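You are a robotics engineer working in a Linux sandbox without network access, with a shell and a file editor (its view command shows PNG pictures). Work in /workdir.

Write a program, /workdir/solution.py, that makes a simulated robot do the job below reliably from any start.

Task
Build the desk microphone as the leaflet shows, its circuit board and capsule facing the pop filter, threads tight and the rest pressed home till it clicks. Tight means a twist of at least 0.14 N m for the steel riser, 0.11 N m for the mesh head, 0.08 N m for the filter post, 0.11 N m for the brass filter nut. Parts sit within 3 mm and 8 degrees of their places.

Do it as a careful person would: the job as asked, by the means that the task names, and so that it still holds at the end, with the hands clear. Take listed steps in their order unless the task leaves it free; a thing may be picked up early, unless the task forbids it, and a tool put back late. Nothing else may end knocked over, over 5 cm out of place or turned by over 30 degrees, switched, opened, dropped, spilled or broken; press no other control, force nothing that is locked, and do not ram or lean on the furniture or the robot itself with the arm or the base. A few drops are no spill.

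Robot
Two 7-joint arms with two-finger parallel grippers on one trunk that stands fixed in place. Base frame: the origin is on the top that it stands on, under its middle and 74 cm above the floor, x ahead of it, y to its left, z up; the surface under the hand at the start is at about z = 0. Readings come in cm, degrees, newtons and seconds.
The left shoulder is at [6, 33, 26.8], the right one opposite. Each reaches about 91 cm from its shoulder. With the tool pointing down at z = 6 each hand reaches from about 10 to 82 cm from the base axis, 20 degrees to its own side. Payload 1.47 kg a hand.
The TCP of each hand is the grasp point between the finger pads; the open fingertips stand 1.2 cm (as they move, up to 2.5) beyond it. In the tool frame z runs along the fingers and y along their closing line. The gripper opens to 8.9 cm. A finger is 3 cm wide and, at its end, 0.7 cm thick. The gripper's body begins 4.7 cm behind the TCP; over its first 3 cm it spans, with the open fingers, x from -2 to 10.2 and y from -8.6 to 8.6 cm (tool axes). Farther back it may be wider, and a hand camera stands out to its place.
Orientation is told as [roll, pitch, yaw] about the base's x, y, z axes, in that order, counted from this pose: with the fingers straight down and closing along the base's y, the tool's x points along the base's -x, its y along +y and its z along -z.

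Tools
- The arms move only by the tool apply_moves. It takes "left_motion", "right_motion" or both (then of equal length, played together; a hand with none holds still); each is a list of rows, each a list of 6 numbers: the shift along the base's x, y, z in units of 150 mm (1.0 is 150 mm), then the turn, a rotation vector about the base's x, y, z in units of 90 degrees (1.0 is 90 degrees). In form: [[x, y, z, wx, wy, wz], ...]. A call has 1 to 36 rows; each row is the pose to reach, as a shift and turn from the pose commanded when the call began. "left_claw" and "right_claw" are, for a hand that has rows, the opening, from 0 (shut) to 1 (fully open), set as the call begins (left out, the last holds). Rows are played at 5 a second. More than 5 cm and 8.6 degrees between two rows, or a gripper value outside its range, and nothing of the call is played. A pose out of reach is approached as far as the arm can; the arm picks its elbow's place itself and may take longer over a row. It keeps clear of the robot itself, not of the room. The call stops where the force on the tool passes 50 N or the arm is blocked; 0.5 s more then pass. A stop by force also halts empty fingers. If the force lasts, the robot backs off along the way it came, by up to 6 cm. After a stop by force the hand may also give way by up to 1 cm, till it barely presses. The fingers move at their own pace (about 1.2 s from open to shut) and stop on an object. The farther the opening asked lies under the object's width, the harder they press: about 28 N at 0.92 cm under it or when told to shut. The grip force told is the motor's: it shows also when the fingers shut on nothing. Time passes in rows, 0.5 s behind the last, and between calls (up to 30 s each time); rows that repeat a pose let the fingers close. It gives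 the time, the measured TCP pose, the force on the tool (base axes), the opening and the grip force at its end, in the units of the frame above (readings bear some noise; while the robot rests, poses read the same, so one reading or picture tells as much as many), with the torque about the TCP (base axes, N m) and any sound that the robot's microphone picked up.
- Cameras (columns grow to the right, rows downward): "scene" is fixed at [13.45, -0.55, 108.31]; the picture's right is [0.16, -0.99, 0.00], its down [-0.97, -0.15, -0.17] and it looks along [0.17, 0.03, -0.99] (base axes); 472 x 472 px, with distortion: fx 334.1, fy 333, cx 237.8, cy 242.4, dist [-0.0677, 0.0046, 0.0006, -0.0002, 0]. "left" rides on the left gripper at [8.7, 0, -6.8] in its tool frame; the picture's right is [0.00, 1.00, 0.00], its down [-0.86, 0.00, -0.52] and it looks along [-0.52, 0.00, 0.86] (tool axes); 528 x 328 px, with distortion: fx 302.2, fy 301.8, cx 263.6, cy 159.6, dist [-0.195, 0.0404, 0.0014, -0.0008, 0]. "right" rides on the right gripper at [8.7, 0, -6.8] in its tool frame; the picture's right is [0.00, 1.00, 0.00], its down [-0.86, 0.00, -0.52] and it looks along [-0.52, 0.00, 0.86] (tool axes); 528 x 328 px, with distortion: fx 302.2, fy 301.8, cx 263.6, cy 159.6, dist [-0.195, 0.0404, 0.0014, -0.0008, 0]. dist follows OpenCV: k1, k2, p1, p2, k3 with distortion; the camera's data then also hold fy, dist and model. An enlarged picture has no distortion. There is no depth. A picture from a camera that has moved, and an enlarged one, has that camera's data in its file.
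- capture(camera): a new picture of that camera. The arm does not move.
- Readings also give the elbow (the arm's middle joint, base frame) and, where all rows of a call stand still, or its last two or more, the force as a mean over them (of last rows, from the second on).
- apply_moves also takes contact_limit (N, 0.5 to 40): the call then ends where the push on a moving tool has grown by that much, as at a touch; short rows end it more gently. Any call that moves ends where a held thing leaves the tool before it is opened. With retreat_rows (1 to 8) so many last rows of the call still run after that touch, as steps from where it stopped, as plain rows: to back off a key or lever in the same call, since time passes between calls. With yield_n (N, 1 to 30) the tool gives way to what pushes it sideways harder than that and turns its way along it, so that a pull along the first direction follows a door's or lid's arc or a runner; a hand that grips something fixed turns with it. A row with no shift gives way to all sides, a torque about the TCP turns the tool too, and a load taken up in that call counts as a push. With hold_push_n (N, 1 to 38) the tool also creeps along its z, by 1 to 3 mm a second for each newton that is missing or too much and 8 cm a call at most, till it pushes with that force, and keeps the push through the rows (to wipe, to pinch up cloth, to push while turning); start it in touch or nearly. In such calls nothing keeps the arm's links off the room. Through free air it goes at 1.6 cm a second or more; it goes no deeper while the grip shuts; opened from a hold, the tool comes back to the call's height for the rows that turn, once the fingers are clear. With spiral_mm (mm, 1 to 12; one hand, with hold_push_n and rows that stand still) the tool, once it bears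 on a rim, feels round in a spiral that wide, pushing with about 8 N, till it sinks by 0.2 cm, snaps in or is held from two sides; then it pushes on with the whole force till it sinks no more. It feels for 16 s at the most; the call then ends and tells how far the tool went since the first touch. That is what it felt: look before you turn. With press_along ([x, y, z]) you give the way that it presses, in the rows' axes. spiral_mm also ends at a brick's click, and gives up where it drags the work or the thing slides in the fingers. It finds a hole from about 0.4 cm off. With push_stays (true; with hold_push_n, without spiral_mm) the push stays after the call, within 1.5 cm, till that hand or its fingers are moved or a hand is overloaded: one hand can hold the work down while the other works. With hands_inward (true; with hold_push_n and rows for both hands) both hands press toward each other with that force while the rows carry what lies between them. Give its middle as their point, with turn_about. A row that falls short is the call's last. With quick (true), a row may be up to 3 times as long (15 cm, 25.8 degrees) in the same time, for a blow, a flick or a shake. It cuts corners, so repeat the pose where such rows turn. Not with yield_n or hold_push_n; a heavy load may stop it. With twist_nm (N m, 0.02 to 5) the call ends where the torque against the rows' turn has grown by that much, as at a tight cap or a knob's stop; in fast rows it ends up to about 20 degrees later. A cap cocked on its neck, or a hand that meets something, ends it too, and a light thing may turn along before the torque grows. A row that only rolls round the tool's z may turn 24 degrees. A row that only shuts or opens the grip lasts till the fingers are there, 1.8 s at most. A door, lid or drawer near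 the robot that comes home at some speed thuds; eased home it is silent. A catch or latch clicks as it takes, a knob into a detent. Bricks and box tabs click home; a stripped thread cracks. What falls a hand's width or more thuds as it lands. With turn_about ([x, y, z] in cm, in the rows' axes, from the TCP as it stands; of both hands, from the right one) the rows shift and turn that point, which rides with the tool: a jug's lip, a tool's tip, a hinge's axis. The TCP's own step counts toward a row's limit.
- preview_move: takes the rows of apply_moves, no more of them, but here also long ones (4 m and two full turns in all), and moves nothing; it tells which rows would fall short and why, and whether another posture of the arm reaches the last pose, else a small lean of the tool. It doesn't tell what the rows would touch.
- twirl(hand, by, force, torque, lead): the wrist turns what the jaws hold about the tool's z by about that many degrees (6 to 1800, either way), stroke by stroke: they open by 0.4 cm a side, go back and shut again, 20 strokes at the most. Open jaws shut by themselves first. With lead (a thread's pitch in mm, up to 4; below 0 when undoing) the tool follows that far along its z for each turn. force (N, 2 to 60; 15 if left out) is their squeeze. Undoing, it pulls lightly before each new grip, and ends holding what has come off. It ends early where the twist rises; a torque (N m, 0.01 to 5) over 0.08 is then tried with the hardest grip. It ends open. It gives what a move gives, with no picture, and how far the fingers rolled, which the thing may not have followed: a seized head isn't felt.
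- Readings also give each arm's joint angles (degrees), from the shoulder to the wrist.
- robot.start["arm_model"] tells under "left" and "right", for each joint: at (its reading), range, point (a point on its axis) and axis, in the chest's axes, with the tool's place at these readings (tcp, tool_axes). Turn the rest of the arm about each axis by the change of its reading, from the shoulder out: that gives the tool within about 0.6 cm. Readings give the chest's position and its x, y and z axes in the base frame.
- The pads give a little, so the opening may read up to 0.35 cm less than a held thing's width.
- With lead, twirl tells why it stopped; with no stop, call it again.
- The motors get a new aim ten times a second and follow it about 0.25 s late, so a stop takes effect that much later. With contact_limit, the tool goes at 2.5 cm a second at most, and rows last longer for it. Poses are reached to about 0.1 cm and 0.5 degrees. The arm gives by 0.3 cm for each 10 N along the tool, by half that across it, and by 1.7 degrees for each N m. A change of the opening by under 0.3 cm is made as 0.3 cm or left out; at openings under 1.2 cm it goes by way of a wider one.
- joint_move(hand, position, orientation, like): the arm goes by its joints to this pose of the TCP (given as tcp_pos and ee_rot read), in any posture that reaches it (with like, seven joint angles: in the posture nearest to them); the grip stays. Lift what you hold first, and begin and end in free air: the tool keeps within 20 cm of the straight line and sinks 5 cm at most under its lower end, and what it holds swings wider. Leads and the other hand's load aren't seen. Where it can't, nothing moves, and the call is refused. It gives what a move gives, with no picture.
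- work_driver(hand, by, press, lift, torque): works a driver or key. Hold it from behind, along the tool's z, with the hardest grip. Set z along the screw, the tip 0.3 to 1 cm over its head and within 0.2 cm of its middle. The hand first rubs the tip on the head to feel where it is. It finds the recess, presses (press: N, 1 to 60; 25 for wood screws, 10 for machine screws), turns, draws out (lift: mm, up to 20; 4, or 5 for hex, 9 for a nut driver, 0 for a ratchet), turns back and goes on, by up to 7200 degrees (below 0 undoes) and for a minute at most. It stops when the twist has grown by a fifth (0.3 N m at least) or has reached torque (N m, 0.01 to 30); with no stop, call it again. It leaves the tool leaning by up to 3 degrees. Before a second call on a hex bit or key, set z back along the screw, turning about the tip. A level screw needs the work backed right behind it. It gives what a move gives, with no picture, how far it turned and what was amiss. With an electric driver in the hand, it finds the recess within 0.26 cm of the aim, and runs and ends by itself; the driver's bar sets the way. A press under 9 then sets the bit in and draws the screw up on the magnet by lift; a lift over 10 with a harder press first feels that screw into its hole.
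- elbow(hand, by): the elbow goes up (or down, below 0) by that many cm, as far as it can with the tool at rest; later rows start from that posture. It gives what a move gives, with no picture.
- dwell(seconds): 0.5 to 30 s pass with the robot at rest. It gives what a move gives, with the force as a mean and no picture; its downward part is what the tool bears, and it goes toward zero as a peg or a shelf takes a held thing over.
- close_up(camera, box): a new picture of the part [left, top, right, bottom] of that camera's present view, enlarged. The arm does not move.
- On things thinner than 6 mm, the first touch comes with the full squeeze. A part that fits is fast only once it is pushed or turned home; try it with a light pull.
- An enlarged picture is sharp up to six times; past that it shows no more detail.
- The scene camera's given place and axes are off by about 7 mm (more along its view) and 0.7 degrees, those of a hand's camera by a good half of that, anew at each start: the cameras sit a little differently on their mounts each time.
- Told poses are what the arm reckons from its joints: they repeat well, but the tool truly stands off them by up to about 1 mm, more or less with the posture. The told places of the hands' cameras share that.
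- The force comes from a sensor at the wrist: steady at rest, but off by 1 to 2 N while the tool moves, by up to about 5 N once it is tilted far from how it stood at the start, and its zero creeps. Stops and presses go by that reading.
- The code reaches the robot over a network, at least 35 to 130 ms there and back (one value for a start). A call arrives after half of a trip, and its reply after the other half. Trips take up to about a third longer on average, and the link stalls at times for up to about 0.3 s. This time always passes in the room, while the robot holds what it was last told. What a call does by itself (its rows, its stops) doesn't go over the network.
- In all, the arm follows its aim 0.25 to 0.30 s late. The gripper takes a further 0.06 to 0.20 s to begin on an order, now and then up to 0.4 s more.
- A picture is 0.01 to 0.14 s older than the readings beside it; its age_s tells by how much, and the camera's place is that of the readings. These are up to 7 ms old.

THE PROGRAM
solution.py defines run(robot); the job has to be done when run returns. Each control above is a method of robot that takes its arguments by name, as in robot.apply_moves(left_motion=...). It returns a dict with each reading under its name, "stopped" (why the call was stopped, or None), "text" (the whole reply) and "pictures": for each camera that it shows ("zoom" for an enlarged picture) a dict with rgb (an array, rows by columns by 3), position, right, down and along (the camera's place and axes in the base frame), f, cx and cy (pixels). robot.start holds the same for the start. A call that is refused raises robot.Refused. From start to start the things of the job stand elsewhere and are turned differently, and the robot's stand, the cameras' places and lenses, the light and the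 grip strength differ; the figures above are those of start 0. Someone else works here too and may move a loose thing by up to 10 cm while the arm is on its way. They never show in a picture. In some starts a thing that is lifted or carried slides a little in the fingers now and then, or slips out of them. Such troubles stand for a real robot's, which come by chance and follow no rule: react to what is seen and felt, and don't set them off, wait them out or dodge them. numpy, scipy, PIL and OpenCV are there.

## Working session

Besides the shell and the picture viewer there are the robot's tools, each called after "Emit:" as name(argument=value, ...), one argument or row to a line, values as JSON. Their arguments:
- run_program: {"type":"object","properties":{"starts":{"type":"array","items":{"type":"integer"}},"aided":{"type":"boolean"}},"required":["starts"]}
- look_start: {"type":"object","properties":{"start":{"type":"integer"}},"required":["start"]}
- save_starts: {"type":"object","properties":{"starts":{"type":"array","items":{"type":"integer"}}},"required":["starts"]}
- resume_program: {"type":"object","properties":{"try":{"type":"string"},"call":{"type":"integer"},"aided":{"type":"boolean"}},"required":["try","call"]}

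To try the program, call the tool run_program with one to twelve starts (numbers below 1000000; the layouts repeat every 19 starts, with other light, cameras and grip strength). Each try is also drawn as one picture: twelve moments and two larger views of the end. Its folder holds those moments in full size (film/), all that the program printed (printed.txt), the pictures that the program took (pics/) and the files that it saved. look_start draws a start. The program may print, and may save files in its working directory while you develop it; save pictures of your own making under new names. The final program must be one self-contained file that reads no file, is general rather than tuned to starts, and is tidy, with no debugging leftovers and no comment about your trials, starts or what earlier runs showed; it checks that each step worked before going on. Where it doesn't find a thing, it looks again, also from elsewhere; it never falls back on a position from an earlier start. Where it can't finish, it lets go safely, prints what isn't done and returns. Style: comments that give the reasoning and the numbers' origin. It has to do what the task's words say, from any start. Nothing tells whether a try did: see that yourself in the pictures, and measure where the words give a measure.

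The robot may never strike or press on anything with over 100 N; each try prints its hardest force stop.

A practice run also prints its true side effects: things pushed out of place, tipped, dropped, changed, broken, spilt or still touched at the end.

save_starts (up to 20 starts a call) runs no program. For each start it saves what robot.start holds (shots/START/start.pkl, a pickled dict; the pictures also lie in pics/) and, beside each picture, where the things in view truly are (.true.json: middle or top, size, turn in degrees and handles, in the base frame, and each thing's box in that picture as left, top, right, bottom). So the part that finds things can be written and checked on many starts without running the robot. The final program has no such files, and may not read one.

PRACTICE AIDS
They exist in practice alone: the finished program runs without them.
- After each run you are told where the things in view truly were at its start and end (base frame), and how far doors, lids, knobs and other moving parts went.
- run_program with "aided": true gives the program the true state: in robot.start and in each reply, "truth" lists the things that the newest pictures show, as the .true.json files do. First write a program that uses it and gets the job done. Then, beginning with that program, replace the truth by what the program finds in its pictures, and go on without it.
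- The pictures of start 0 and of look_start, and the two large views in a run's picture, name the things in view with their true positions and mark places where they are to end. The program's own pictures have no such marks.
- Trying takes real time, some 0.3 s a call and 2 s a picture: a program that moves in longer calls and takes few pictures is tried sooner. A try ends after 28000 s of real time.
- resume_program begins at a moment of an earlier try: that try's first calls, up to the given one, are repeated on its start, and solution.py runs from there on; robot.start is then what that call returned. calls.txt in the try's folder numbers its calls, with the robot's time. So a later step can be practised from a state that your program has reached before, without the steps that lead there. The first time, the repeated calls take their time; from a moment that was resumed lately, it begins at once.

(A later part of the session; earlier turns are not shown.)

```bash
cd /workdir && cat src/l_work.py src/m_build.py
```

```text
# ======================================================================================
# Taking, carrying and putting down.
# ======================================================================================
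def take(bench, plan):
    try:
        grasp(bench, plan)
    except Setback as setback:
        plan.part.upsets += isinstance(setback, Moved)
        if not isinstance(setback, Moved) or plan.part.upsets % 3 == 0:
            plan.part.shunned.append((plan.hand, plan.grip.T))      # the next attempt takes another grip
        raise


def grasp(bench, plan):
    """Goes down to the part, looking at it from high and from close by, and shuts the jaws on it."""
    part, hand = plan.part, plan.hand
    bench.ready(hand)
    hand.jump(plan.descent[0], plan.q)
    there = plan.descent[1:] + plan.approach
    if not (hand.can_follow(there) and any(hand.can_follow(there + poses + goal[1:]) for poses, goal in plan.onward)):
        raise Setback(f"the {hand.side} arm can't take the {part.name} that way")
    bench.check(hand)
    hand.follow(plan.descent[1:] + plan.descent[-1:], plan.opening)
    bench.check(hand)
    if not bench.confirm(hand, part, bench.loose):
        part.lose()
        raise Moved(f"the {part.name} isn't where it was")
    grip = min(plan.grips(part), key=lambda grip: sum(apart(grip.T, plan.grip.T) / np.array([1, 10])), default=None)
    if grip is None or not alike(grip.T, plan.grip.T, 1.5, 15) or abs(grip.width - plan.grip.width) > 0.4:
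        raise Moved(f'the {part.name} lies otherwise than it seemed')
    over = shifted(grip.T, plan.back)
    if not is_clear([over] + way(over, grip.T), hand_shape(hand.opening), bench.things(hand, [part]), -0.15):
        raise Setback(f'the {part.name} is too close to something')
    hand.follow(through(hand.T, over))
    if hand.go(grip.T, step=0.5, contact_limit=5) and not alike(hand.T, grip.T, 0.3, 3):
        hand.go(over)
        raise Setback(f'the hand met something on its way to the {part.name}')
    G = inv(hand.T) @ part.T
    G[1, 3] = (inv(grip.T) @ part.T)[1, 3]      # the jaws centre it
    hand.jaws(0)
    if not -0.45 < hand.opening - grip.width < 0.25:    # the pads give a little
        hand.jaws(plan.opening)
        hand.go(over)
        raise Setback(f'the jaws missed the {part.name}')
    hand.load = Load(part, G, hand.opening, grip.R)


def carry(bench, hand, goals):
    """Brings the held part to the first of the goals that it can, and returns that goal."""
    for poses, goal in carry_ways(bench, hand, hand.q, hand.T, hand.load, goals(bench, hand, hand.load)):
        if hand.can_follow(poses + goal[1:]):
            hand.follow(poses + poses[-1:])
            return goal
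    raise NoWay(f'there is no way to carry the {hand.load.part.name}')


def let_go(hand, load, slack):
    """Opens the jaws and lifts them off the part."""
    hand.load = None
    top = apply(hand.T @ load.G, load.part.corners)[:, 2].max() + 0.5       # the fingers may have slid down it
    hand.jaws(load.width + slack)
    hand.rise(top + 1 - headroom(hand.T, hand_shape(hand.opening)), step=1.0)


def lower(hand, by):
    """Lowers the held part, by so much at most, till what is under it is felt."""
    zero, lowest = hand.force, shifted(hand.T, -by * Z)
    for _ in range(3):      # the sensor's noise may end the way down early
        if not hand.go(lowest, step=0.12, contact_limit=2.5) or (hand.force - zero)[2] > 1.5:
            break
    hand.ease(zero)


def put_down(bench, hand):
    """Sets the held part onto a free spot; if it hasn't been lifted yet and can't be, it stays where it is."""
    part = hand.load.part
    try:
        goal = carry(bench, hand, bench_goals)[-1]
    except NoWay:
        if not alike(hand.T @ hand.load.G, part.T, 0.3, 5):
            raise
        part.shunned.append((hand, hand.T))
    else:
        lower(hand, hand.height - goal[2, 3] + 0.8)
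        part.T, part.merit, part.shunned = goal @ hand.load.G, 0.0, []
        if all(abs(part.T[2, 2] - rest[2, 2]) > 0.03 for rest in part.rests):
            part.lose()     # it will tip over into one of its rests
    let_go(hand, hand.load, 1.6)


# ======================================================================================
# Building a part in.
# ======================================================================================
def measure_foot(bench, hand):
    """Measures the foot anew by its plate: it may have been moved, or have turned with a thread."""
    view, foot = hand.view(), bench.foot
    sight = edges_of(foot.solids[:1], view, placed(foot.solids[1:], foot.T))
    T = settle(sight, foot.T, (X, Y), 1.5, Z, 6)
    T, support = fit_edges([sight], T, freedom([0.5 * X, 0.5 * Y], [3 * Z]))
    if support < 0.2:       # a true fit has 0.4 or more
        hand.rise(HIGH + 4 - hand.height)
        bench.look(hand)
        raise Moved("the foot isn't where it was")
    foot.T = T
    return support


def measure_held(hand, within=np.inf):
    """Measures how the part sits in the fingers, or just its stretch within so many cm of its axis.
    They fix it along y, but it can slide and swivel between them."""
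    part, held = hand.load.part, hand.T @ hand.load.G
    view = hand.view(apply(held, part.corners[np.hypot(*part.corners.T[:2]) < within]), 1.3)
    view.blocked[:] = False
    held = hand.T @ hand.load.G
    sight = edges_of(part.solids, view, placed(finger_solids(hand.opening)[::4], hand.T))
    x, y, z = hand.T[:3, :3].T
    depth = part.height + (held[2, 3] - hand.height) + tip_reach(hand.opening)      # of its top between the fingers
    fits = []
    for slid in np.arange(0, np.clip(depth - 0.3, 0.1, 0.1 if within < np.inf else 3.6), 0.35):
        T = settle(sight, shifted(held, slid * z), (x, 0.3 * y), 0.8, y, 10)
        shifts = [0.3 * x, 0.1 * y, (0.2 if slid or within < np.inf else 0.05) * z]
        T, support = fit_edges([sight], T, freedom(shifts, [3 * y], lever=(T - hand.T)[:3, 3] @ x * x))
        # A shift along the line of sight hardly shows, so the fit that needs the least change is preferred.
        fits.append((support - 0.05 * bool(slid) - 0.5 * abs((part.centre(T) - part.centre(held)) @ x), support, T))
    _, support, T = max(fits, key=lambda fit: fit[0])
    if support < 0.2:       # a true fit has 0.33 or more
        raise Setback(f"the {part.name} doesn't sit in the fingers as it should")
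    hand.load = hand.load._replace(G=inv(hand.T) @ T)
    return support


def measure_target(bench, hand, step):
    """Measures the top of what the part goes onto, and returns the foot's pose that goes with it."""
    foot = bench.foot
    target = [solid for solid in foot.solids[1:] if np.linalg.norm(solid.place[:2, 3] - step.xy) < 1
              and apply(solid.place, solid.corners())[:, 2].max() > step.rim - 5.6]
    if hand.load.part.name == 'nut':
        del target[1:]      # only the post: the filter droops till the nut holds it
    others = placed([solid for solid in foot.solids if solid not in target], foot.T)
    corners = np.vstack([apply(foot.T @ solid.place, solid.corners()) for solid in target])
    sight = edges_of(target, hand.view(corners[corners[:, 2] > step.rim - 5.6], 1.0), others)
    T = settle(sight, foot.T, (X, Y), 0.6)
    return fit_edges([sight], T, freedom([0.3 * X, 0.3 * Y], [2 * Z] * (hand.load.part.name == 'board')))


def measure_seated(bench, hand, part, turns=(0,), droop=0):
    """Looks for a part on its seat, turned by one of these angles. Returns by how much it is, or None if it isn't there."""
    foot, step = bench.foot, STEPS[part.name]
    seats = [foot.T @ pose([*step.xy, step.home], rot(Z, turn) @ rot(X, droop)) for turn in turns]
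    view = hand.view(np.vstack([apply(T, part.corners) for T in seats]), 0.8)
    sight = edges_of(part.solids, view, placed(foot.solids, foot.T))
    unsure = freedom([0.2 * X, 0.2 * Y, 0.02 * droop * Z], [2 * Z * (part.name in ROLLS)], turn=0.5 + 0.1 * droop)
    fits = [fit_edges([sight], settle(sight, T, (X, Y), 0.4, Z, 3 * (len(turns) > 1)), unsure) for T in seats]
    T, support = max(fits, key=lambda fit: fit[1])
    print('seated', part.name, round(support, 2))
    return wrap(heading(T[:3, 0]) - bench.foot_yaw()) if support > 0.2 else None


def aim(bench, hand, step, goal):
    """Brings the held part right over its seat, and tells whether it got there without touching anything."""
    spin = inv(bench.foot.T @ pose([*step.xy, step.home])) @ goal[1] @ hand.load.G

    def hover(foot, back=0.0):
        T = foot @ pose([*step.xy, step.rim + 0.8], spin[:3, :3]) @ pose(-back * Y)
        T = pose(T[:3, 3], align(T[:3, 2], Z) @ T[:3, :3]) @ inv(hand.load.G)
        return not hand.follow(way(hand.T, T, 0.5) + [T], contact_limit=5)

    measure_foot(bench, hand)
    measure_held(hand)
    if hand.load.part.name == 'filter':     # its arm hides the stud; drawn back, it shows the hole right beside it
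        if not hover(bench.foot.T, 1.7):
            return False
        measure_held(hand, 2.0)
    T, support = measure_target(bench, hand, step)
    return hover(T if support > 0.15 else bench.foot.T)


def insert(hand, step, zero):
    """Lowers the part till it sits, and tells whether it does. Where it stops short, it is pushed
    lightly, and then felt round with. Its height is known to about 0.1 cm."""
    def short():
        return (hand.T @ hand.load.G)[2, 3] - step.sits

    over = hand.T
    allowed = min(0.25, 0.4 * (step.rim - step.sits))       # the deck's rim is only 0.27 cm over its seat
    for k in range(7):
        if not hand.rise(-short() - 0.6, step=0.15, contact_limit=3):
            return False        # there is nothing under it
        before = short()
        hand.push(4.5)
        stuck = short() > max(allowed, before - 0.2)
        if stuck and hand.load.part.name == 'filter':       # the spiral's 8 N would swivel it in the jaws
            hand.follow(through(hand.T, over, shifted(over, 0.18 * level(yaw_of(over) + 120 * k + 60 * (k > 2)))))
            continue
        if stuck:
            hand.push(8, spiral_mm=3)
            allowed = 0.25
        if short() < allowed:
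            hand.ease(zero, (1, 1, 0))
            return short() > -0.5 and np.linalg.norm((hand.T - over)[:2, 3]) < 0.6      # else it is beside its seat
        hand.ease(zero)
    return False


def press(hand, zero):
    """Presses the part till it clicks, which takes about 20 N, and tells whether it did. The arm's give turns up to
    half of a push sideways, which would cock the part; so each small step also gives way to the force from the side."""
    for _ in range(30):
        push = hand.force - zero
        if 'snap' in hand.sounds or push[2] > 34:
            break
        hand.nudge(push * GIVE * [1, 1, 0] - 0.15 * Z)
    for share in (0.4, 0.6, 1.0):
        hand.ease(zero, (1, 1, share))
    return 'snap' in hand.sounds


def snap_in(hand, zero):
    """Presses the held part home. One that is cocked drops straight when it is let go, and is then pressed again."""
    load, hand.load, level_grip = hand.load, None, hand.T
    clicked = press(hand, zero)
    if not clicked:
        hand.jaws(load.width + 0.8)
        hand.go(level_grip)
        hand.jaws(0)
        if abs(hand.opening - load.width) > 0.4:
            load.part.lose(hand.T[:3, 3])
            let_go(hand, load, 1.6)
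            raise Setback(f'the {load.part.name} has sprung off its seat')
        clicked = press(hand, zero)
    hand.load = load._replace(width=hand.opening)
    return clicked


def seat(bench, hand, goal):
    """Sets the held part onto its seat, and presses it home if it has a catch."""
    part = hand.load.part
    for _ in range(3):
        aimed = aim(bench, hand, STEPS[part.name], goal)
        hand.rest_a_moment()
        over, zero, hand.sounds = hand.T, hand.force, ''
        if aimed and insert(hand, STEPS[part.name], zero) and (part.name not in SNAPS or snap_in(hand, zero)):
            return hand.ease(zero)
        hand.follow(way(hand.T, over, 0.5) + through(over, at_height(over, goal[0][2, 3]), goal[0]))
    raise Setback(f"the {part.name} doesn't go in")


class Wrench:
    """The hand at work on a thread: it turns the part through a window of yaws, lets go, and turns back."""

    def __init__(self, hand, window):
        self.hand, self.window, self.part, self.width = hand, window, hand.load.part, hand.load.width
        self.step, self.thread = STEPS[self.part.name], THREADS[self.part.name]
        self.axis, self.first = (hand.T @ hand.load.G)[:3, 3], yaw_of(hand.T)
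        self.total, self.slack = 0.0, 0.0       # degrees turned; the twist that is read with the jaws open
        self.taken_at = 0.0                     # where in the window the jaws were shut; None while they are open
        hand.load = None

    def used(self):
        """How far through the window the hand has come."""
        return wrap(self.first - yaw_of(self.hand.T) - self.window / 2) + self.window / 2

    def rolled(self, T, by, pace):
        """The poses that turn T clockwise about the thread's axis, by up to pace degrees a row."""
        count = int(np.ceil(abs(by) / pace))
        return [turned(T, rot(Z, -by * (k + 1) / count), self.axis) for k in range(count)]

    def roll(self, by, pace, **options):
        """Returns whether a limit among the options ended the turn."""
        poses = self.rolled(self.hand.T, by, pace)
        return self.hand.follow(poses + poses[-1:], **options)

    def release(self):
        if self.taken_at is not None:
            self.total, self.taken_at = self.total + self.used() - self.taken_at, None
            self.hand.jaws(self.width + 1.0)

    def regrip(self, at=0.0):
        """Takes hold anew, so far into the window."""
        hand, step = self.hand, self.step
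        self.release()
        if hand.opening > self.width + 1.3:
            hand.jaws(self.width + 1.0)
        height = step.sits - (step.sits - step.home) * np.clip(self.total / self.thread.turn, 0, 1)
        centred = pose([*self.axis[:2], height + step.tips + tip_reach(self.width)], tool_axes(yaw_of(hand.T)))
        poses = way(hand.T, centred, 1.0) + self.rolled(centred, at - self.used(), 22)     # such long rows may only roll
        hand.follow(poses + poses[-1:] * 3)
        force, self.slack = hand.force, hand.torque[2]
        hand.jaws(0)
        self.taken_at = self.used()
        if abs(hand.opening - self.width) > 0.4:
            self.release()
            raise Setback(f'the {self.part.name} has fallen off its thread')
        self.axis[:2] += ((hand.force - force) * GIVE)[:2]      # the jaws have found the true axis

    def run_down(self, until):
        """Turns till the thread seats, and tells whether it does before so many degrees have been turned in all.
        A stop comes some 0.3 s late, so the first stroke and those near the seat are slow."""
        while self.total < until - 5:
            stroke = min(self.window - self.used(), until - self.total)
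            fast = 0 < self.total < 0.85 * self.thread.turn - stroke
            if self.roll(stroke, 20 if fast else 6, hold_push_n=3, twist_nm=0.15 if fast else 0.05) \
                    and self.draw_up(0.05, 20) > 0.04:
                return True
            self.regrip()
        return False

    def draw_up(self, goal, limit):
        """Turns in small steps, by limit at most, till the thread bears this twist; returns the most that it bore.
        The twist is read at rest, since a turning thread gives short peaks that are far higher."""
        self.regrip()
        twist = most = 0.0
        while twist < goal and limit > 0:
            by = np.clip((goal + 0.01 - twist) / self.thread.rate, 1, 4)
            if self.used() + by > self.window + 2:
                self.regrip()
            self.hand.nudge(yaw=-by)
            twist, limit = self.hand.torque[2] - self.slack, limit - by
            most = max(most, twist)
        return most

    def back_off(self, by):
        while by > 5:
            stroke = min(by, self.window)
            self.regrip(stroke)
            self.roll(-stroke, 8)
            by -= stroke

    def tighten(self):
        """Runs the thread down and draws it up; returns the twist that it bore."""
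        twist = self.draw_up(self.thread.goal, 60) if self.run_down(1.6 * self.thread.turn) else 0.0
        self.release()
        print(self.part.name, 'turned', round(self.total), 'twist', round(twist, 3))
        return twist

    def lift_off(self, by):
        self.release()
        self.hand.rise(self.part.height - self.step.tips + by, step=1.0)


def filter_error(bench, hand):
    """By how many degrees the filter is turned from its place, going by a picture from over the nut."""
    hand.jaws(7.2)
    measure_foot(bench, hand)
    error = measure_seated(bench, hand, next(part for part in bench.seats if part.name == 'filter'), range(-35, 21, 5))
    if error is None:
        raise GiveUp("the filter can't be made out under its nut")
    return error


def square_filter(bench, hand, error, goal):
    """Turns the filter to the goal (degrees off its place), by shutting the jaws on its disc there.
    The open jaws take in a disc that is 15 degrees off; one that is farther off is pushed along."""
    over_nut, things = hand.T, bench.things(hand, [part for part in bench.seats if part.name == 'filter'])
    for half in sorted((90, -90), key=lambda half: abs(wrap(bench.foot_yaw() + half - yaw_of(over_nut)))):
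        first, last = (bench.foot.T @ pose([*POST_XY, 0], rot(Z, turn)) @ pose([0, -5.0, 20.7], tool_axes(half))
                       for turn in (error - np.clip(error - goal, -15, 15), goal))
        poses = through(over_nut, at_height(first, hand.height), first, last)
        if is_clear([over_nut] + poses, hand_shape(6.0), things, -0.5) and hand.can_follow(poses):
            hand.jaws(6.0)
            if not hand.follow(poses, contact_limit=6):
                hand.jaws(0)
                hand.rest_a_moment()
                hand.jaws(3.0)
            return hand.follow(through(hand.T, at_height(hand.T, over_nut[2, 3]), over_nut))
    return None


def fasten_filter(bench, wrench):
    """The nut drags the filter round as it comes down, so that is squared a third of a turn before the nut seats.
    It can't be done later: a nut that has been drawn up would undo the post's thread and not its own."""
    hand, thread = wrench.hand, wrench.thread
    seated = wrench.run_down(thread.turn - 120)
    for tries_left in (3, 2, 1, 0):
        wrench.lift_off(6)
        error = filter_error(bench, hand)
        if not tries_left or (seated and abs(error - 0.5) < 2.2):
            break
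        if seated:
            wrench.back_off(120)
            wrench.lift_off(6)
        square_filter(bench, hand, error, 1.2)      # the nut takes about that much back
        wrench.regrip()
        seated = wrench.run_down(1.6 * thread.turn)
    wrench.regrip()
    twist = wrench.tighten()
    wrench.lift_off(6)
    error = filter_error(bench, hand)
    if error < -3:      # the nut has drawn the post further in, which can spare 8 degrees and still be tight
        square_filter(bench, hand, error, min(error + 8, -1))
        error = filter_error(bench, hand)
    if abs(error) > 4.4:        # which puts its middle 3 mm off
        print(f'Not done: the filter stands {error:.0f} degrees askew.')
    return twist


def screw_in(bench, hand, goal):
    load = hand.load
    wrench = Wrench(hand, SPIN * (len(goal) - 2))
    twist = fasten_filter(bench, wrench) if load.part.name == 'nut' else wrench.tighten()
    if twist < wrench.thread.tight + 0.01:
        raise GiveUp(f"the {load.part.name} doesn't get tight")
    if load.part.name != 'nut':
        wrench.lift_off(1)


def build_in(bench, hand):
    part = hand.load.part
    goal = carry(bench, hand, seat_goals)
    seat(bench, hand, goal)
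    part.lose(hand.T[:3, 3])        # unless it proves to be built in
    if part.name in THREADS:
        screw_in(bench, hand, goal)
    else:
        let_go(hand, hand.load, 1.0)
        turns, droop = (range(-20, 21, 5), 11) if part.name == 'filter' else ((0,), 0)      # it droops till the nut holds it
        if part.name not in SNAPS and measure_seated(bench, hand, part, turns, droop) is None:
            raise Setback(f"the {part.name} hasn't stayed on its seat")
    bench.built_in(part)
```

```bash
cd /workdir && cat src/n_run.py src/j_bench.py
```

```text
# ======================================================================================
# The job.
# ======================================================================================
def hindrances(bench, part):
    """The part itself, and then the parts near it or near its seat, the nearest first."""
    places = np.array([part.centre(), apply(bench.foot.T, [*STEPS[part.name].xy, 0])])
    spans = {other: cdist([other.centre()], places).min() - other.height for other in bench.loose if other.T is not None}
    return sorted((other for other in spans if spans[other] < 18), key=lambda other: (other is not part, spans[other]))


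def set_aside(bench, part):
    """Puts a part down on a free spot, upright if it can be turned on the way. Returns whether there is a way to."""
    for wary, grips in product((25, 5)[:1 + bool(part.shunned)], (next_grips, shifting_grips)):
        plan = plan_taking(bench, part, grips, bench_goals, wary)
        if plan:
            take(bench, plan)
            put_down(bench, plan.hand)
            return True
    return False


def advance(bench, part, cleared):
    """Does the next thing that the part needs: it is built in, or turned upright, or room is made for that."""
    ready = part.tilt() < 5
    plan = plan_taking(bench, part, next_grips, seat_goals if ready else bench_goals)
    if plan:
        take(bench, plan)
        return (build_in if ready else put_down)(bench, plan.hand)
    for other in hindrances(bench, part):
        if cleared.count(other) < (3 if other is part else 1) and set_aside(bench, other):
            return cleared.append(other)
    raise GiveUp(f'there is no way to take the {part.name}')


def shut_in(bench):
    """The parts that the growing microphone would leave no room to take."""
    later, found = copy.copy(bench), []
    later.foot, later.loose, later.seats = copy.copy(bench.foot), list(bench.loose), {}
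    for part in bench.loose:
        if part.T is not None and later.seats and np.linalg.norm(part.centre() - bench.foot.centre()) < 22 \
                and not plan_taking(later, part, next_grips, bench_goals):
            found.append(part)
        later.built_in(part)
    return found


def attempt(bench, part, action):
    """Does something with a part, from a known state: the hands empty, and the part and the foot in sight."""
    try:
        for hand in bench.hands:
            if hand.load:
                put_down(bench, hand)
        bench.search()
        for needed in (bench.foot, part):
            if needed.T is None:
                raise GiveUp(f"the {needed.name} can't be found")
        action()
        return True
    except Setback as setback:
        print(f'Setback: {setback}.')
        return False


def work_on(bench, part):
    cleared = []
    for _ in range(20):
        attempt(bench, part, lambda: advance(bench, part, cleared))
        if part in bench.seats:
            return
    raise GiveUp(f'the {part.name} could not be built in')


def leave(bench):
    """Sets down whatever is still held, and takes both hands away."""
    for hand in bench.hands:
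        with suppress(Setback):
            if hand.load:
                lower(hand, hand.height)
                let_go(hand, hand.load, 1.6)
        with suppress(Setback):
            bench.park(hand)


def run(robot):
    bench = Bench(robot)
    try:
        bench.survey()
        bench.search()
        for part in shut_in(bench) if bench.foot.T is not None else ():
            any(attempt(bench, part, lambda: set_aside(bench, part)) for _ in range(6))
        for part in list(bench.loose):
            work_on(bench, part)
    except (GiveUp, Setback) as reason:
        print(f'Not done: {reason}.')
    leave(bench)
# ======================================================================================
# The bench: what is known to stand where, and the looking that keeps this true.
# ======================================================================================
LEAST_MERIT = 0.65      # see recognise: a true reading scores 0.75 or more,
SURE_MERIT = 1.1        # and a false one less than this

# Camera places, and the tool's yaw and pitch, for the left hand; the right one mirrors them. At a pitch of 31
# the camera looks straight down. The first looks back along the leaflet's slope; the first three together
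# show all of the bench ahead; the others show it again with the fingers elsewhere, and behind the arm's column.
LOOKOUTS = [((70, 22, 46), 180, 10), ((42, 48, 56), 180, 31), ((24, 20, 56), 0, 31), ((44, 4, 48), 180, 31),
            ((16, 60, 50), 0, 31), ((32, 46, 48), 0, 31), ((56, 42, 48), 180, 31), ((20, 4, 48), 0, 31), ((62, 12, 52), 180, 31)]


def thickness(mask):
    """For each pixel of a mask, its distance from the mask's border."""
    return cv2.distanceTransform(mask.astype(np.uint8), cv2.DIST_L2, 5)


def patches_of(mask):
    count, labels = cv2.connectedComponents(mask.astype(np.uint8))
    areas = np.bincount(labels.ravel())
    return (labels == k for k in range(1, count) if areas[k] > 20)


class Bench:
    def __init__(self, robot):
        self.hands = [Hand(robot, side) for side in ('left', 'right')]
        self.foot = Part('foot')
        self.loose = [Part(name) for name in ORDER[1:]]
        self.seats = {}         # the parts that are built in, with their poses in the foot's axes
        self.clutter = Clutter()

    def unheld(self, parts):
        return [part for part in parts if not any(hand.load and hand.load.part is part for hand in self.hands)]

    def standing(self):
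        return [part for part in self.unheld([self.foot] + self.loose) if part.T is not None]

    def missing(self):
        return [part for part in [self.foot] + self.loose if part.T is None and part.last_seen is not None]

    def foot_yaw(self):
        return heading(self.foot.T[:3, 0])

    def built_in(self, part):
        self.loose.remove(part)
        self.seats[part] = pose([*STEPS[part.name].xy, STEPS[part.name].home])
        self.foot.solids = self.foot.solids + moved(part.solids, self.seats[part])

    def things(self, hand, without=()):
        """What this hand has to keep clear of while the other one is parked."""
        places = [(part, part.T) for part in self.standing()]
        places += [(part, self.foot.T @ seat) for part, seat in self.seats.items() if self.foot.T is not None]
        found = [balls(apply(T, part.cloud), 0.15) for part, T in places if part not in without]
        for each in self.hands:
            base = each.chain.shoulder * [1, 1, 0]      # the robot keeps 7 cm from an arm's flange, 6 from its column
            found += [balls([base], 7.0), rod(base, each.chain.shoulder, 6.0)]
            if each is not hand:
                joints = each.chain.forward(each.rest[1])[0]
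                found += [rod(joints[1], joints[3], 8), rod(joints[3], joints[6], 8)]
        return np.vstack(found + [MAST, self.clutter.balls])

    # ---- moves of an empty hand
    def withdraw(self, hand):
        if hand.height < HIGH - 1:
            ways = ways_up(hand.chain, hand.q, hand.T, hand_shape(hand.opening, hand.load), self.things(hand))
            poses = next((poses for poses, _ in ways if hand.can_follow(poses)), None)
            if poses:
                return hand.follow(poses)
            try:
                hand.rise(HIGH - hand.height)
            except Setback:     # the robot's own body is in the way, so draw the hand in first
                hand.go(shifted(hand.T, 0.3 * (hand.stance(0)[0] - hand.T)[:3, 3]), contact_limit=5)
                raise
        return None

    def park(self, hand):
        if not hand.parked:
            self.withdraw(hand)
            hand.jump(*hand.rest)
            hand.parked = True

    def ready(self, hand):
        """Parks the other hand, and lifts this one to where it may swing."""
        for other in self.hands:
            if other is not hand:
                self.park(other)
        self.withdraw(hand)
        if hand.opening < FULL_OPENING - 0.5:
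            hand.jaws(FULL_OPENING)     # out of the camera's way

    # ---- looking
    def survey(self):
        """Both cameras are calibrated and look the whole bench over."""
        for hand in self.hands:
            hand.rise(max(0, HIGH + 4 - hand.height))
        for hand in self.hands:
            calibrated = False
            for lookout in LOOKOUTS[:3]:
                if self.go_to_lookout(hand, *lookout):
                    calibrated = calibrated or hand.calibrate()
                    self.look(hand)

    def search(self):
        """Looks for what is missing, first near where it was last seen, then everywhere and more closely."""
        for eager in (False, True):
            left = [(hand, *lookout) for hand in self.hands for lookout in (LOOKOUTS if eager else LOOKOUTS[1:5])]
            while left and self.missing():
                near = self.missing()[0].last_seen
                left.sort(key=lambda item: np.linalg.norm((np.multiply(item[1], [1, item[0].outward, 1]) - near)[:2]))
                hand = left[0][0]
                if self.go_to_lookout(*left.pop(0)):
                    self.look(hand, eager)
        for part in self.missing():
            part.last_seen = None

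    def go_to_lookout(self, hand, place, yaw, pitch):
        """Returns whether the hand got there."""
        R = tool_axes(yaw, pitch)
        T = pose(np.multiply(place, [1, hand.outward, 1]) - R @ TOLD_MOUNT[:3, 3], R)
        self.ready(hand)
        with suppress(Setback):
            hand.jump(T, hand.postures(T)[0])
        return alike(hand.T, T, 1.5, 5)

    def look(self, hand, eager=False):
        """Checks the known parts in a wide picture, and examines whatever else stands on the bench."""
        view = hand.view()
        scale = view.scale(view.at_height(view.centre, 0))
        colours = Colours(view, hand.cast, scale)
        for part in self.standing():
            core = thickness(view.cover(part.solids, part.T)) > 0.45 * scale
            if core.any() and view.shows(view.project(apply(part.T, part.corners))).mean() > 0.7 \
                    and not self.behind_column(view.eye, part.centre()):
                bare = colours.bench[core].mean()       # polished steel may mirror the bench, so look closer
                if bare > 0.15 and not self.confirm(hand, part, [part]) and (bare > 0.6 or part.name in HUES):
                    part.lose()
        examined = np.zeros_like(view.blocked)
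        while True:
            known = np.any([view.cover(part.solids, part.T, 0.6 * scale) for part in self.standing()] + [0 * examined], 0)
            blob, parts = self.next_blob(view, colours, scale, known, examined, eager)
            if blob is None:
                break
            rows, columns = np.nonzero(blob)
            low, high = np.array([columns.min(), rows.min()]), np.array([columns.max(), rows.max()])
            outline = [view.at_height(pixel, 0) for pixel in (low, high, (low[0], high[1]), (high[0], low[1]))]
            spread = np.clip(max(high - low) / scale / 2 - 1.5, 1.0, 4.0)
            found = self.identify(hand, parts, outline, view.at_height((low + high) / 2, 0), spread)
            taken = view.cover(found.solids, found.T, 1.2 * scale) if found else blob
            examined |= taken if (taken & blob & ~examined).any() else blob
        # Small patches amid the bench are parts and their shadows; they hide no clutter.
        free = colours.bench | known
        for patch in patches_of(~free & ~view.blocked):
            if patch.sum() < 60 * scale ** 2 and not (patch[[0, -1]].any() or patch[:, [0, -1]].any()):
                free |= patch
        self.clutter.carve(view, thickness(free | view.blocked) > 0.4 * scale,
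                           thickness(~(colours.pale | view.blocked)) > 3.5 * scale)     # its drawings are narrower

    def behind_column(self, eye, point):
        """Whether an arm's column hides the point. It mirrors the bench, and so would pass for that."""
        line = np.linspace(eye, point, 30)
        columns = [hand.chain.shoulder[:2] for hand in self.hands]
        return cdist(line[line[:, 2] < 36, :2], columns).min() < 7

    def next_blob(self, view, colours, scale, known, examined, eager):
        """The unexplained patch that is most likely a part, and the parts that it could be."""
        unknown = ~(colours.bench | view.blocked | known)
        core = thickness(unknown) > 3.6 * scale        # only the foot is thicker than 7 cm
        best = 0.25 if eager else 0.75, None, None
        if self.foot.T is None:
            for patch in patches_of(core & ~examined):
                if 12 < patch.sum() / scale ** 2 < 120 and self.in_reach(view, patch):
                    return thickness(~patch) < 3.6 * scale, [self.foot]
        whole = thickness(np.pad(~view.blocked, 1))[1:-1, 1:-1] > 2
        for patch in patches_of(unknown & ~examined & (thickness(~core) > 4.2 * scale)):
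            if 1.2 < patch.sum() / scale ** 2 < 110 and (colours.evidence[patch] > 0.9).sum() > 0.3 * scale ** 2 \
                    and (eager or whole[patch].all()) and self.in_reach(view, patch):
                around = thickness(~patch)
                alone = (colours.bench | known)[(around > 0.3 * scale) & (around < 1.0 * scale)].mean()
                best = max(best, (alone, patch, self.unheld(self.loose)), key=lambda item: item[0])
        return best[1:] if best[2] else (None, None)

    def in_reach(self, view, patch):
        p = view.at_height(np.argwhere(patch).mean(0)[::-1], 0)
        return 0 < p[0] < 76 and abs(p[1]) < 72 and all(np.linalg.norm((p - hand.chain.shoulder)[:2]) > 7 for hand in self.hands)

    def identify(self, hand, parts, outline, at, spread, expected=None):
        """Which of the parts stands within this outline, going by an enlarged picture; its pose is noted."""
        view = hand.view(outline, 1.8)
        for other in self.standing():
            if other is not expected:
                view.blocked |= view.cover(other.solids, other.T, 0.15 * view.scale(at))
        for merit, part, T in recognise(parts, view, hand.cast, at, spread, expected):
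            if merit > LEAST_MERIT and (part.T is None or part is expected or merit > np.clip(part.merit - 0.1, 0.85, SURE_MERIT)):
                part.T, part.merit = T, merit
                return part
        return None

    def confirm(self, hand, part, rivals):
        """Measures a known part anew. Returns whether it is still there, and isn't one of its rivals after all."""
        eye, centre = hand.T @ hand.mount[:, 3], part.centre()
        at = centre + (centre - eye[:3]) * centre[2] / (eye[2] - centre[2])     # the bench right behind it
        return self.identify(hand, rivals, apply(part.T, part.corners), at, 1.2, part) is part

    def check(self, hand):
        """Looks whether everything still stands as it did when the move under way was planned."""
        before = [(part, part.centre()) for part in self.standing()]
        self.look(hand)
        for part, centre in before:
            if part.T is None or np.linalg.norm(part.centre() - centre) > 1.2:
                raise Moved(f'the {part.name} has been moved')
```

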